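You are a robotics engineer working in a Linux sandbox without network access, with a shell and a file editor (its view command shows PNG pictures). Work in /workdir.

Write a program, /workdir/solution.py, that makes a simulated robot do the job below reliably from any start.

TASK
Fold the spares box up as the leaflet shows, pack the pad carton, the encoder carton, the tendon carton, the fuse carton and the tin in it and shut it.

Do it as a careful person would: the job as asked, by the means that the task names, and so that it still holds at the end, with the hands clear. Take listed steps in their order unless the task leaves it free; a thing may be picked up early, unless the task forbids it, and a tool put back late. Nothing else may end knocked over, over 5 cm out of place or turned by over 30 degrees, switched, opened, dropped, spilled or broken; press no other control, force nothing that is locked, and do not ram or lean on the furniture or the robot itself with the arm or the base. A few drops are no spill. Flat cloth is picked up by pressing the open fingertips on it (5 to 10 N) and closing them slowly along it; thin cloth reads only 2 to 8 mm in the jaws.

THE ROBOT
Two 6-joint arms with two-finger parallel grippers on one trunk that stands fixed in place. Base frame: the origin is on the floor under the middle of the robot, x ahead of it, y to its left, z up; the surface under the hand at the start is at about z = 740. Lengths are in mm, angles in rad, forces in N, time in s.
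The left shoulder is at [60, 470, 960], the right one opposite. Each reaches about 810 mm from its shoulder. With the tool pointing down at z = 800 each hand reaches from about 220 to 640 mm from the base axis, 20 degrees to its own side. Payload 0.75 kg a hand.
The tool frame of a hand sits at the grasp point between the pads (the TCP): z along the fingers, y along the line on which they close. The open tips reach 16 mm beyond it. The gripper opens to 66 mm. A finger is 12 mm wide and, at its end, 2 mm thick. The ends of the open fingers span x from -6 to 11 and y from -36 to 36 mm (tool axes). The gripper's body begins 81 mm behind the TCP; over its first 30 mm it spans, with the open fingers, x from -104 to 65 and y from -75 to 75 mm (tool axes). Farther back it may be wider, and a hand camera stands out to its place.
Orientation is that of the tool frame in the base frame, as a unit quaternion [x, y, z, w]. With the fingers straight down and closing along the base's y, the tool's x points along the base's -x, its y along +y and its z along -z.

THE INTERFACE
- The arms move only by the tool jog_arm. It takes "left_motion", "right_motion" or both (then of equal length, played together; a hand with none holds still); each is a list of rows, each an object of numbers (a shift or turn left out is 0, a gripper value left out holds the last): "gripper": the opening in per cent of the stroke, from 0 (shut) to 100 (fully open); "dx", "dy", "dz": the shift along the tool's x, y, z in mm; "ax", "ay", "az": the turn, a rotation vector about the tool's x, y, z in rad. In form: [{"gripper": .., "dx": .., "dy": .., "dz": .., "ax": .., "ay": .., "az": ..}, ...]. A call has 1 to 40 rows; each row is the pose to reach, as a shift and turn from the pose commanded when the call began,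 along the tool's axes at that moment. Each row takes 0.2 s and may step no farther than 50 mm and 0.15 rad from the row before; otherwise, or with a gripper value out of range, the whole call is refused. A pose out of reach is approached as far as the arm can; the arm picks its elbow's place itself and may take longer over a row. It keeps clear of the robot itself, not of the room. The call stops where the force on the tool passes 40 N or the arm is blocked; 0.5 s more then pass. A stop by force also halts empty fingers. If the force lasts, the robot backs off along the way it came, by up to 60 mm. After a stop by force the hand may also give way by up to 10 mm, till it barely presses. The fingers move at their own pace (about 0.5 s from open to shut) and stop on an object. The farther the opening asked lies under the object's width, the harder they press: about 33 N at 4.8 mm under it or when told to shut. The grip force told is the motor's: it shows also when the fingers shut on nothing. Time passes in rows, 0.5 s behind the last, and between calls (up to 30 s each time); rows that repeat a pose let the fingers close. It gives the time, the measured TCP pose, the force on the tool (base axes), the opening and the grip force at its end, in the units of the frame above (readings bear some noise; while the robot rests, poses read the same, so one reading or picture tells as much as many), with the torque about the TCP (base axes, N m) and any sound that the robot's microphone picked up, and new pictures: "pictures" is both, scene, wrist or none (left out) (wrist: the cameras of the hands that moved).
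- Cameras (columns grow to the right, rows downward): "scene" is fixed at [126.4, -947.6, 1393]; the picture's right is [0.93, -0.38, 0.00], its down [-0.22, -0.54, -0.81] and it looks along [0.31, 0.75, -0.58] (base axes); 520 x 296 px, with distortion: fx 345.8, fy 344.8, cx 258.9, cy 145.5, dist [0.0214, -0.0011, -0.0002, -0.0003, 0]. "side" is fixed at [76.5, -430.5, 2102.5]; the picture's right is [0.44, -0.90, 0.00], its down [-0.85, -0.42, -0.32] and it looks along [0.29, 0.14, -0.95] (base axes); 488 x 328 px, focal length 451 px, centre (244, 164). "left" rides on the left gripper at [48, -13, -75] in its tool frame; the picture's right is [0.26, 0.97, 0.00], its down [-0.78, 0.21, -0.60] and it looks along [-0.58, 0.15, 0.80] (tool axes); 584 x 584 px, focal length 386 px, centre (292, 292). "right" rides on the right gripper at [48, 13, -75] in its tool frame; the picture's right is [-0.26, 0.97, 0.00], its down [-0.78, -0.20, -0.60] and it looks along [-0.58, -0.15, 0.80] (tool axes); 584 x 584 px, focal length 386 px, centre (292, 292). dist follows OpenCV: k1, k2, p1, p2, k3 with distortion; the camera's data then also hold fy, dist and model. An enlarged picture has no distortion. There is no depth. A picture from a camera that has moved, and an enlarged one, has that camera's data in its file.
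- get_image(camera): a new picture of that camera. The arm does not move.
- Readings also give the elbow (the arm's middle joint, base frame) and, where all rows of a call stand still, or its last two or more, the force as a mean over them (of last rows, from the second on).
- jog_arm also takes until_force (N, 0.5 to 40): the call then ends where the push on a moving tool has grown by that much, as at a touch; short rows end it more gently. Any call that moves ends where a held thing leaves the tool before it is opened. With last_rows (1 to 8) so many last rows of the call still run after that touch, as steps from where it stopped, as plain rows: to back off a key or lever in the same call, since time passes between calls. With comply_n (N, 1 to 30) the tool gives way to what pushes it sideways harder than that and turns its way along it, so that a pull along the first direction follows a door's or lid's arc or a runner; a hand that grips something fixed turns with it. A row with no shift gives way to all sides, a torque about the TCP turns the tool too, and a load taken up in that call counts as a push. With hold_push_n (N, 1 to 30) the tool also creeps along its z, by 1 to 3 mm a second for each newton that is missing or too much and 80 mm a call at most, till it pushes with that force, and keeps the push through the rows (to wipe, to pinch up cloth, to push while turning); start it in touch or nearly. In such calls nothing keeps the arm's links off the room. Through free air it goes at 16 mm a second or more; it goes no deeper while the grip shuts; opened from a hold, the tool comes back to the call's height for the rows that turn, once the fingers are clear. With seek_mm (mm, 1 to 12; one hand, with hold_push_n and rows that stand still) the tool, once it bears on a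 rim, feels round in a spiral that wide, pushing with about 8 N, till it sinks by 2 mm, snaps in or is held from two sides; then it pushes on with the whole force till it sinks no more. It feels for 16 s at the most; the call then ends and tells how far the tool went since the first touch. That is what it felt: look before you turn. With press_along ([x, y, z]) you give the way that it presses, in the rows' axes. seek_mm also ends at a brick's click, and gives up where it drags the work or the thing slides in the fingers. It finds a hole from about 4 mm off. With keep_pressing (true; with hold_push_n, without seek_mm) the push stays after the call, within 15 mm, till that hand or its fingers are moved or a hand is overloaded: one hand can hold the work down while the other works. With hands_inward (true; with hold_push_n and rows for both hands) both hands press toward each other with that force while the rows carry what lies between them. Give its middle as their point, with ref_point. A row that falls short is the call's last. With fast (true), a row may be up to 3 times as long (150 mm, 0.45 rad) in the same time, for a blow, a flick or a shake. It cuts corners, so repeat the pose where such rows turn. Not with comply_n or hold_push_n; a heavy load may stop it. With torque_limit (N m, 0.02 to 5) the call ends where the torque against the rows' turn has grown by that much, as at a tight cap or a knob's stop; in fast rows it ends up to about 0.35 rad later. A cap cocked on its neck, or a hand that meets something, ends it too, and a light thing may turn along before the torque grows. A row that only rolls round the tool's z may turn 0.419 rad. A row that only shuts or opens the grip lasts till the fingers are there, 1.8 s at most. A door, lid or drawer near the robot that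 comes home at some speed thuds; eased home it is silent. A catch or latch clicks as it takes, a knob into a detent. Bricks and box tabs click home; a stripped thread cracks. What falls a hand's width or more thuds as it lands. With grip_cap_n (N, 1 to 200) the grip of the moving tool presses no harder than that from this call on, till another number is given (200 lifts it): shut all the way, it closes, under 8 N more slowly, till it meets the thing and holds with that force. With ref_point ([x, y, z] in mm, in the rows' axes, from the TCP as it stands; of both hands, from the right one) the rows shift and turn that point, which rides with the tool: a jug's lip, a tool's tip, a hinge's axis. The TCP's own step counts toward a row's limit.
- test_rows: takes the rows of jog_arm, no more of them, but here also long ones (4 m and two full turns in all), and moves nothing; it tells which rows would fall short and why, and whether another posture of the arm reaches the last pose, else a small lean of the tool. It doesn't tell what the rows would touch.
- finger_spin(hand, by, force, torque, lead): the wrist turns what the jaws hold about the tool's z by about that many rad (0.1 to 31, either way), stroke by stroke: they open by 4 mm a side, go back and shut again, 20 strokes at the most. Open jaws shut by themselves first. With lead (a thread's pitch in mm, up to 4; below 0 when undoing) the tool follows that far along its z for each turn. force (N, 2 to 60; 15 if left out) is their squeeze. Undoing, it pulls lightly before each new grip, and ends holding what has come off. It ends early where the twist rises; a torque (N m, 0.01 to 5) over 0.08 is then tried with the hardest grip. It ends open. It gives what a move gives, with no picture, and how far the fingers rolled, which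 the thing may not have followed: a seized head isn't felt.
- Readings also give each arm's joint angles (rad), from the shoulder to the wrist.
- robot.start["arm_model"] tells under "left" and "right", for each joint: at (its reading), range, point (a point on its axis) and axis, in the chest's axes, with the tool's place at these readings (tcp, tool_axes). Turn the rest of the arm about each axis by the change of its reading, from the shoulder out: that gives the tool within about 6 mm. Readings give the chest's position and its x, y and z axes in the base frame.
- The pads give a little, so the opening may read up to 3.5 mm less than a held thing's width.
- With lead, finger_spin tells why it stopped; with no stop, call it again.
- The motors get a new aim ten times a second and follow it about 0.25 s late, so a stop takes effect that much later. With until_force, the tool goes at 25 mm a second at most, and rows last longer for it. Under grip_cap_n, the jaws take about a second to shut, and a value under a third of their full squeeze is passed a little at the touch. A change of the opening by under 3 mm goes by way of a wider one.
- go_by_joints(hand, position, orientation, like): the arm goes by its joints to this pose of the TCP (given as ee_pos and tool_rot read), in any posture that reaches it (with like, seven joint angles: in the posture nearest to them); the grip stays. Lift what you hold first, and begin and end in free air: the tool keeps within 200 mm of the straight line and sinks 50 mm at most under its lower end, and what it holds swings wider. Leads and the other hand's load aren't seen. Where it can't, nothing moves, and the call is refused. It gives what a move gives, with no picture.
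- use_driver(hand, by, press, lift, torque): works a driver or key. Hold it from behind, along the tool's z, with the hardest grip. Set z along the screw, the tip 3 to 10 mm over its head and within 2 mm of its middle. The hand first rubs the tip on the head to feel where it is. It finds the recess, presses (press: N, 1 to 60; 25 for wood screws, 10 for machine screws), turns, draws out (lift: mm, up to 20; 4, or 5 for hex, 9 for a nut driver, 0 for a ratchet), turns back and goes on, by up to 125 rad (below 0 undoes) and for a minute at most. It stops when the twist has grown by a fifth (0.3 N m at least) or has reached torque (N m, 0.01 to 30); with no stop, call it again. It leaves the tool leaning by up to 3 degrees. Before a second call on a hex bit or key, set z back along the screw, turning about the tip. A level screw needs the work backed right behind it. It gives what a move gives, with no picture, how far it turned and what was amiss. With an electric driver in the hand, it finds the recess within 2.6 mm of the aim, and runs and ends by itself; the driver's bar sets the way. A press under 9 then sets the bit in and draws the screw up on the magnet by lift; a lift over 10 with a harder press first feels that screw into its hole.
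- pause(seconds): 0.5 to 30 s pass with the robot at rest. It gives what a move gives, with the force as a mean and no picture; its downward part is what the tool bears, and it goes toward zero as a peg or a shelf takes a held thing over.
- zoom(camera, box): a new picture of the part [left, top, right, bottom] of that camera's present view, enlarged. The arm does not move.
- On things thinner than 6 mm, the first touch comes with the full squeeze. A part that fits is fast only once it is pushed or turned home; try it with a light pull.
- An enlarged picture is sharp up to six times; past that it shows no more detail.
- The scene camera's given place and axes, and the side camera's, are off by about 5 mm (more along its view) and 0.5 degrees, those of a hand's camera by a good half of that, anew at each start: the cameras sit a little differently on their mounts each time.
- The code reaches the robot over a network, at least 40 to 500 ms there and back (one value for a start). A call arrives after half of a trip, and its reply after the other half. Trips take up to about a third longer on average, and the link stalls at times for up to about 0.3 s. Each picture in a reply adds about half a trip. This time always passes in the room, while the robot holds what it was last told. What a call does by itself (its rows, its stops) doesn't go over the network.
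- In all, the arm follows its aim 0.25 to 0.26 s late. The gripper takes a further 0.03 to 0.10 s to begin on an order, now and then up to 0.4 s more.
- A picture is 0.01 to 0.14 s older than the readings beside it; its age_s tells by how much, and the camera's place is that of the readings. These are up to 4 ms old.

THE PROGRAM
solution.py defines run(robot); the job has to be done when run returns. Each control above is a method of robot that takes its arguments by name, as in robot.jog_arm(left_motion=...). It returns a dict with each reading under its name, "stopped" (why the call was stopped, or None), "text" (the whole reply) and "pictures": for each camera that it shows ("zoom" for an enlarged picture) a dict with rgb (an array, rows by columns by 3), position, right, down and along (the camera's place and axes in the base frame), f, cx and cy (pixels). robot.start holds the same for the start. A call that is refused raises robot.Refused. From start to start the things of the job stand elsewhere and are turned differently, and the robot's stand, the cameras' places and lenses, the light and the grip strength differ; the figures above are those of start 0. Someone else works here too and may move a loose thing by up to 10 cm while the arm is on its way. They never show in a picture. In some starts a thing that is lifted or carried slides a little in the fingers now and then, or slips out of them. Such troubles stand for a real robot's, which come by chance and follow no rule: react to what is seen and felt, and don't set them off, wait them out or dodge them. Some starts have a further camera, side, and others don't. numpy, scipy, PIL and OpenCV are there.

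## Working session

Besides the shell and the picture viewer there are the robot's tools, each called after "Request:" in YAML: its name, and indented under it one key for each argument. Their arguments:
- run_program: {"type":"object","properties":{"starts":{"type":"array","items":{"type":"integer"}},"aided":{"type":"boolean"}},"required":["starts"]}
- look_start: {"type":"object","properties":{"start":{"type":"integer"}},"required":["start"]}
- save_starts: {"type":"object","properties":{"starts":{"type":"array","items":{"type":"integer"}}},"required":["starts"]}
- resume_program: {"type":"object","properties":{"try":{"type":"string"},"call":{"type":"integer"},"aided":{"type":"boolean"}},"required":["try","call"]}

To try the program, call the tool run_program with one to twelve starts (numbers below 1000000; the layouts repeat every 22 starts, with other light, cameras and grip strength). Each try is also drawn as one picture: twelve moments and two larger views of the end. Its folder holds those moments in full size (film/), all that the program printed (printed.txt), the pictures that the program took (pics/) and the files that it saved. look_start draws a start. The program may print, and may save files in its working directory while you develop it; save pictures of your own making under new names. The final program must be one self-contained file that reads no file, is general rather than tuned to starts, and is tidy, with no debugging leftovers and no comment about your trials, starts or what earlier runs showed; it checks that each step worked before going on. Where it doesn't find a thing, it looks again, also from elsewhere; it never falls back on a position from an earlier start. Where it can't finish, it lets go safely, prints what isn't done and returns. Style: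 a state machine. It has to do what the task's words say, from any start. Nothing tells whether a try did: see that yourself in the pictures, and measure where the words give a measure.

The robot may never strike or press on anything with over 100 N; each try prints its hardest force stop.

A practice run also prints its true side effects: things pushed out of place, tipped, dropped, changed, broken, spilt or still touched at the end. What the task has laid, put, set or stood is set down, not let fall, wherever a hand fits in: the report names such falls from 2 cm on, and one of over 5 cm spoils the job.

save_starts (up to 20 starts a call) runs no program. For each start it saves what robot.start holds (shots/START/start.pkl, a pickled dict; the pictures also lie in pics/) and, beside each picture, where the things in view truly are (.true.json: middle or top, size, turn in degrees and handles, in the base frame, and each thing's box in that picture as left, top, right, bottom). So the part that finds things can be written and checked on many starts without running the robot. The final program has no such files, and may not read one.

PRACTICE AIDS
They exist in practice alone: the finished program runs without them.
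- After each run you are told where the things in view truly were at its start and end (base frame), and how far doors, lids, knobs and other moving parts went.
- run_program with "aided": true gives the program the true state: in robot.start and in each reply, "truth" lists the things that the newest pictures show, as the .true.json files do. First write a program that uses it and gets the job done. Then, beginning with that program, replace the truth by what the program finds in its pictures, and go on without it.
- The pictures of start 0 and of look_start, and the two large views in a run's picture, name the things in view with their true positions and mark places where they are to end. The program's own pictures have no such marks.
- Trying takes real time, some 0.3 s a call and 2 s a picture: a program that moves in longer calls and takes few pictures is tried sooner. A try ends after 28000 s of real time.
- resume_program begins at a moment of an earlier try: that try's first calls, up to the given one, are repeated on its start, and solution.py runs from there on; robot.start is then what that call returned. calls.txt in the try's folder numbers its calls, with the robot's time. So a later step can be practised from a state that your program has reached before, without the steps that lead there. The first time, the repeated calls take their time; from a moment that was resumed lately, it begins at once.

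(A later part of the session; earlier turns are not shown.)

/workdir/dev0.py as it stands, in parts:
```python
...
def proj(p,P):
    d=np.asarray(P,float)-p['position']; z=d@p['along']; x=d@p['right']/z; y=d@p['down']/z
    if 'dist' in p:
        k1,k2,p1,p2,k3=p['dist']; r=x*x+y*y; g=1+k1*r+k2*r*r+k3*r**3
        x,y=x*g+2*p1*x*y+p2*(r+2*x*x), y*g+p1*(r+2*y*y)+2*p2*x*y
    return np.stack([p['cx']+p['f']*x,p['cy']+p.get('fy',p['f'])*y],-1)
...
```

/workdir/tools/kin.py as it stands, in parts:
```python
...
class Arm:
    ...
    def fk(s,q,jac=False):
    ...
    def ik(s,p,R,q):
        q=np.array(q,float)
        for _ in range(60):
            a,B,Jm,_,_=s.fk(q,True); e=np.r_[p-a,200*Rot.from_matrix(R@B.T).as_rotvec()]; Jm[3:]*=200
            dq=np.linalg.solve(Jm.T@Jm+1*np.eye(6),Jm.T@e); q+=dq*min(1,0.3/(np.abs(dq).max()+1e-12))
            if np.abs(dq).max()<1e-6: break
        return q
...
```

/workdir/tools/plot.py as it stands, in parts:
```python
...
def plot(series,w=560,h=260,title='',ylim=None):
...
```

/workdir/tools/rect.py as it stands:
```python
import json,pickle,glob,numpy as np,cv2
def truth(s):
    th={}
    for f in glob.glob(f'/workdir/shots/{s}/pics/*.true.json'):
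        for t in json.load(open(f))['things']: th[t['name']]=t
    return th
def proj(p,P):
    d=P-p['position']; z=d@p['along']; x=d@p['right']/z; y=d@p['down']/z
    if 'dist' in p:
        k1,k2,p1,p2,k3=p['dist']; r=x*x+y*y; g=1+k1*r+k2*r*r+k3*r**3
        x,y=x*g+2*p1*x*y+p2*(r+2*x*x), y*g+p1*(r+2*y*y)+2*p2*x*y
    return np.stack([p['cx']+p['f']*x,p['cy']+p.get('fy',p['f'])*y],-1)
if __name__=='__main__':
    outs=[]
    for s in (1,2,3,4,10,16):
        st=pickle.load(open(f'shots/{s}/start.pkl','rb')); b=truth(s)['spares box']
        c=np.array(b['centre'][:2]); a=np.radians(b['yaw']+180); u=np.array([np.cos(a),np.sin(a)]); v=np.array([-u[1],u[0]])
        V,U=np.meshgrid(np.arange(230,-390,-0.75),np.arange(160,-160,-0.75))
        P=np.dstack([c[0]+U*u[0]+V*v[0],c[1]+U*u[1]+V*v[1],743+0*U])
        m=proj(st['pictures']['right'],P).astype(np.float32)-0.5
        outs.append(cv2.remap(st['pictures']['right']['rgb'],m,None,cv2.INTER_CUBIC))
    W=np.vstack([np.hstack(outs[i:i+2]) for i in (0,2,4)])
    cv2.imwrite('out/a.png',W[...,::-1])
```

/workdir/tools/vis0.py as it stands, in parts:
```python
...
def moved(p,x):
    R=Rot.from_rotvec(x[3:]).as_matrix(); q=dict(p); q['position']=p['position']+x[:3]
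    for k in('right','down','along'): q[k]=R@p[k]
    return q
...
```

View /workdir/out/a.png

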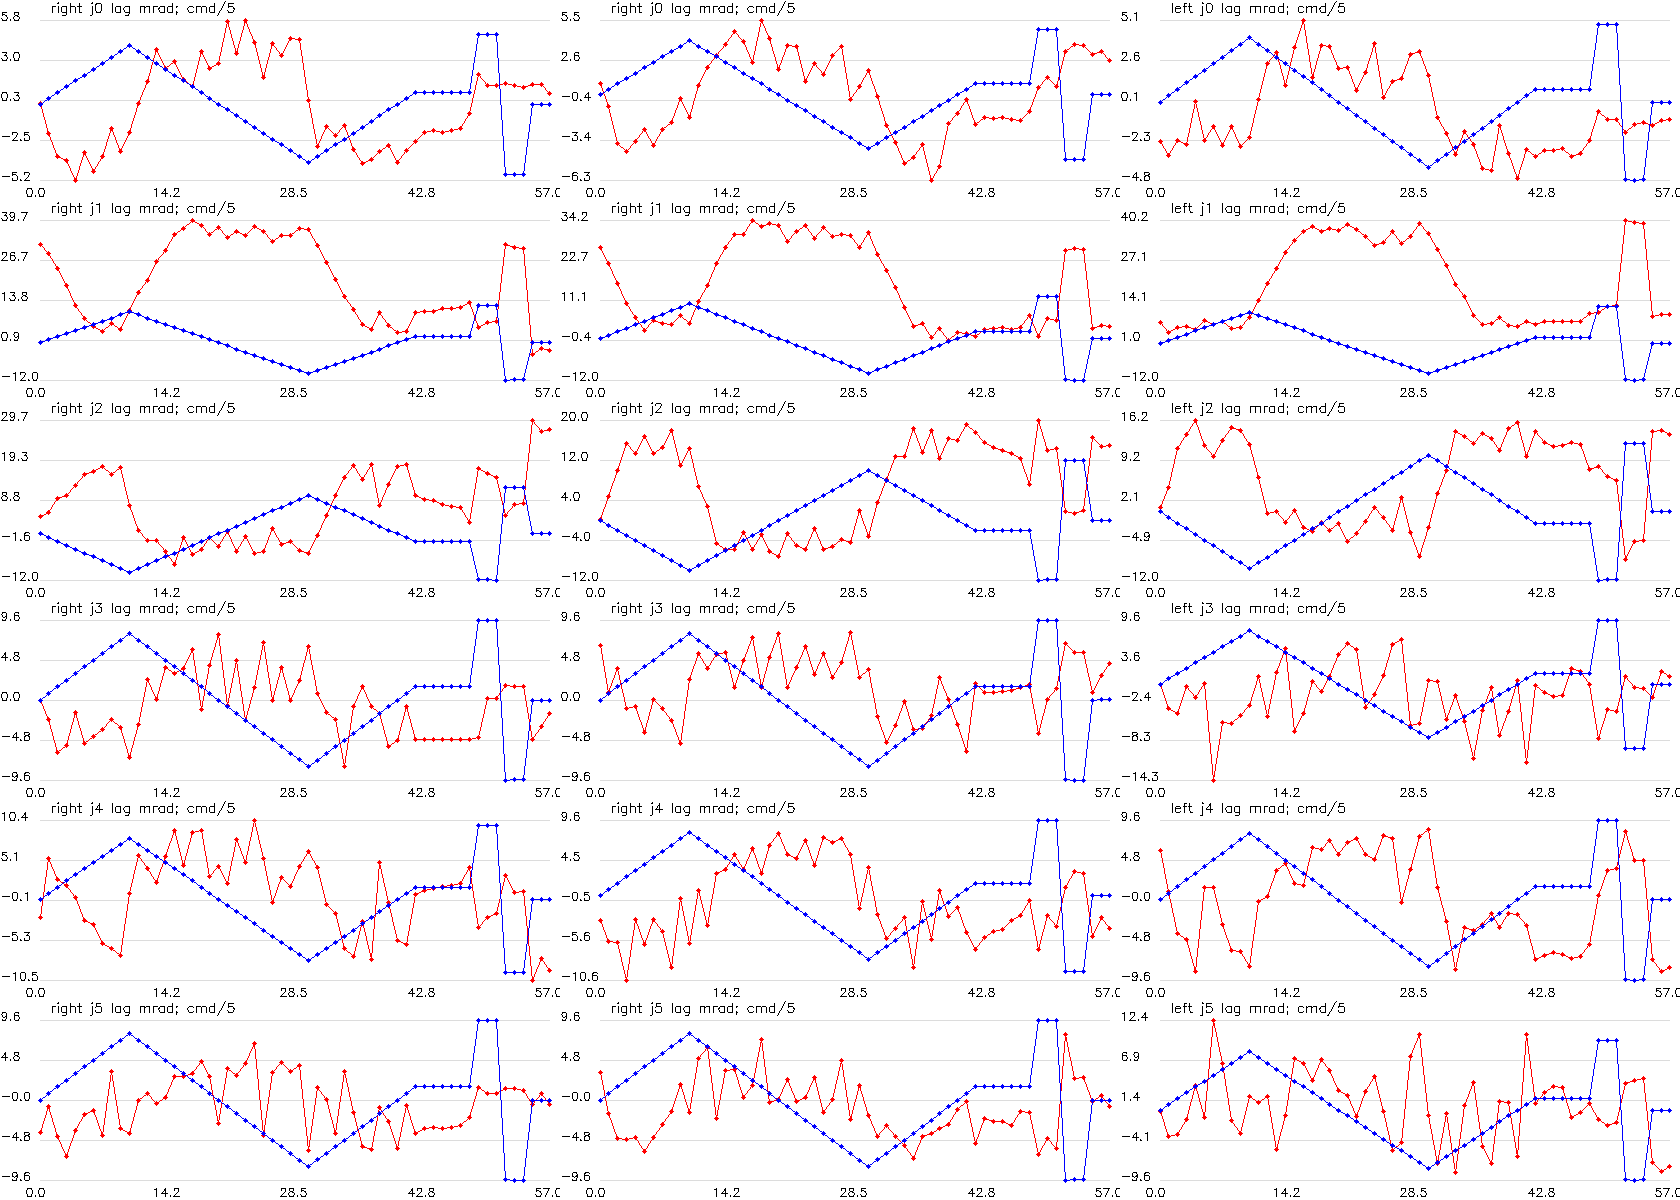

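```bash
cd /workdir
cat > tools/tips.py <<'E'
import sys; sys.path.insert(0,'/workdir/tools')
from vis0 import *
np.set_printoptions(suppress=True,linewidth=220,precision=2)
ims=[]
for run,mt in (('006_start11',[-4.15,-2.37,5.0,0.15,-0.05,0.03]),('006_start4',[-2.38,-1.06,4.78,0.06,0.01,0.05])):
    L=pickle.load(open(f'runs/{run}/log.pkl','rb')); r=L[3][2]; p=r['pictures']['right']; T=Rot.from_quat(r['right_tool_rot']).as_matrix(); ee=np.array(r['right_ee_pos'])
    print(T.T@(p['position']-ee),T.T@p['right'],T.T@p['down'],T.T@p['along'],p['f'],r['right_grip_width'])
    q=moved(p,np.r_[T@mt[:3],T@np.radians(mt[3:])])
    row=[]
    for sy in (-1,1):
        P=np.array([[x,sy*y,16] for x in(-6,6) for y in (33,35)]); uv=proj(q,ee+P@T.T); c=uv.mean(0).astype(int)
        im=cv2.resize(p['rgb'][c[1]-50:c[1]+50,c[0]-50:c[0]+50],None,fx=6,fy=6,interpolation=cv2.INTER_CUBIC); im=((im/255.)**0.5*255).astype(np.uint8)
        for a in uv: cv2.circle(im,tuple(((a-c+50)*6).astype(int)),3,(255,0,0),-1)
        row.append(im)
    ims.append(np.hstack(row))
cv2.imwrite('out/a.png',np.vstack(ims)[...,::-1])
E
python3 tools/tips.py
```

```text
[ 48.28  12.54 -74.54] [-0.25  0.97 -0.  ] [-0.78 -0.2  -0.6 ] [-0.58 -0.15  0.8 ] 386.3 66.1
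[ 48.41  12.92 -74.31] [-0.26  0.97 -0.  ] [-0.77 -0.21 -0.6 ] [-0.58 -0.15  0.8 ] 386.3 65.9
```

View /workdir/out/a.png

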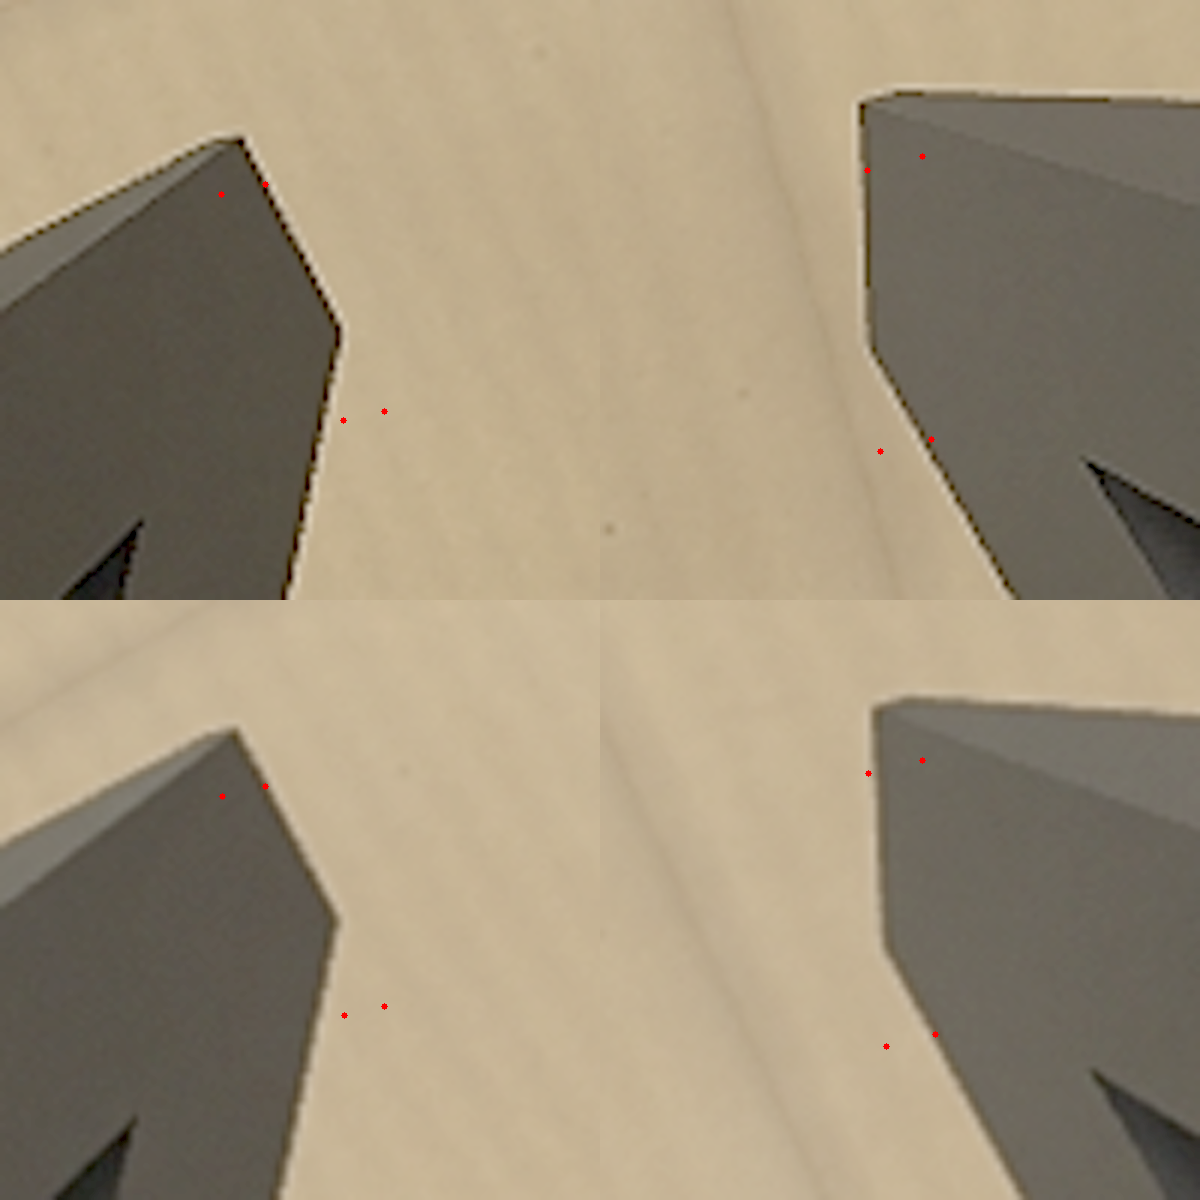

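```bash
cd /workdir
cat > tools/lag.py <<'E'
import sys,glob; sys.path.insert(0,'/workdir/tools')
from kin import *; from plot import *
def torque(a,q):
    p,R,Jm,A,P=a.fk(q,True)
    cm=[(1,0.8,P[1]+0.72*(P[2]-P[1])),(2,0.32,P[2]+0.5*(P[3]-P[2])),(3,0.41,P[3]+0.6*(P[4]-P[3])),(4,0.115,P[4]+0.45*(P[5]-P[4])),(5,0.6,p+R@[-10,0,-105])]
    return np.array([sum(m*9.81e-3*A[j]@np.cross(c-P[j],[0,0,-1]) for k,m,c in cm if k>=j) for j in range(6)])
cols=[]
for run in ('006_start11','006_start4','004_start1'):
    L=pickle.load(open(f'runs/{run}/log.pkl','rb')); st=L[0][2]; a=Arm(st,'right'); prev=None; X=[]; mv=None
    for tag,cmd,r in L[:20] if run[2]=='4' else L:
        q=np.array(r['right_joint angles'])[J]; qc=a.ik(*cmd['right'],q); qm=a.ik(np.array(r['right_ee_pos']),Rot.from_quat(r['right_tool_rot']).as_matrix(),q)
        if prev is not None and tag!='pic': mv=qc-prev
        if tag in('pic','go') and 'reach' not in r['text']: X.append((torque(a,q),qm-qc,mv))
        prev=qc
    T,E,M=map(np.array,zip(*X))
    cols.append(np.vstack([plot([(T[m,j],1000*E[m,j],0) for m in (M[:,j]>0.04,M[:,j]<-0.04)],title=f'{run} j{j} lag vs torque',h=240) for j in (1,2,3,4)]))
cv2.imwrite('out/a.png',np.hstack(cols))
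E
python3 tools/lag.py
```

```text
(no output)
```

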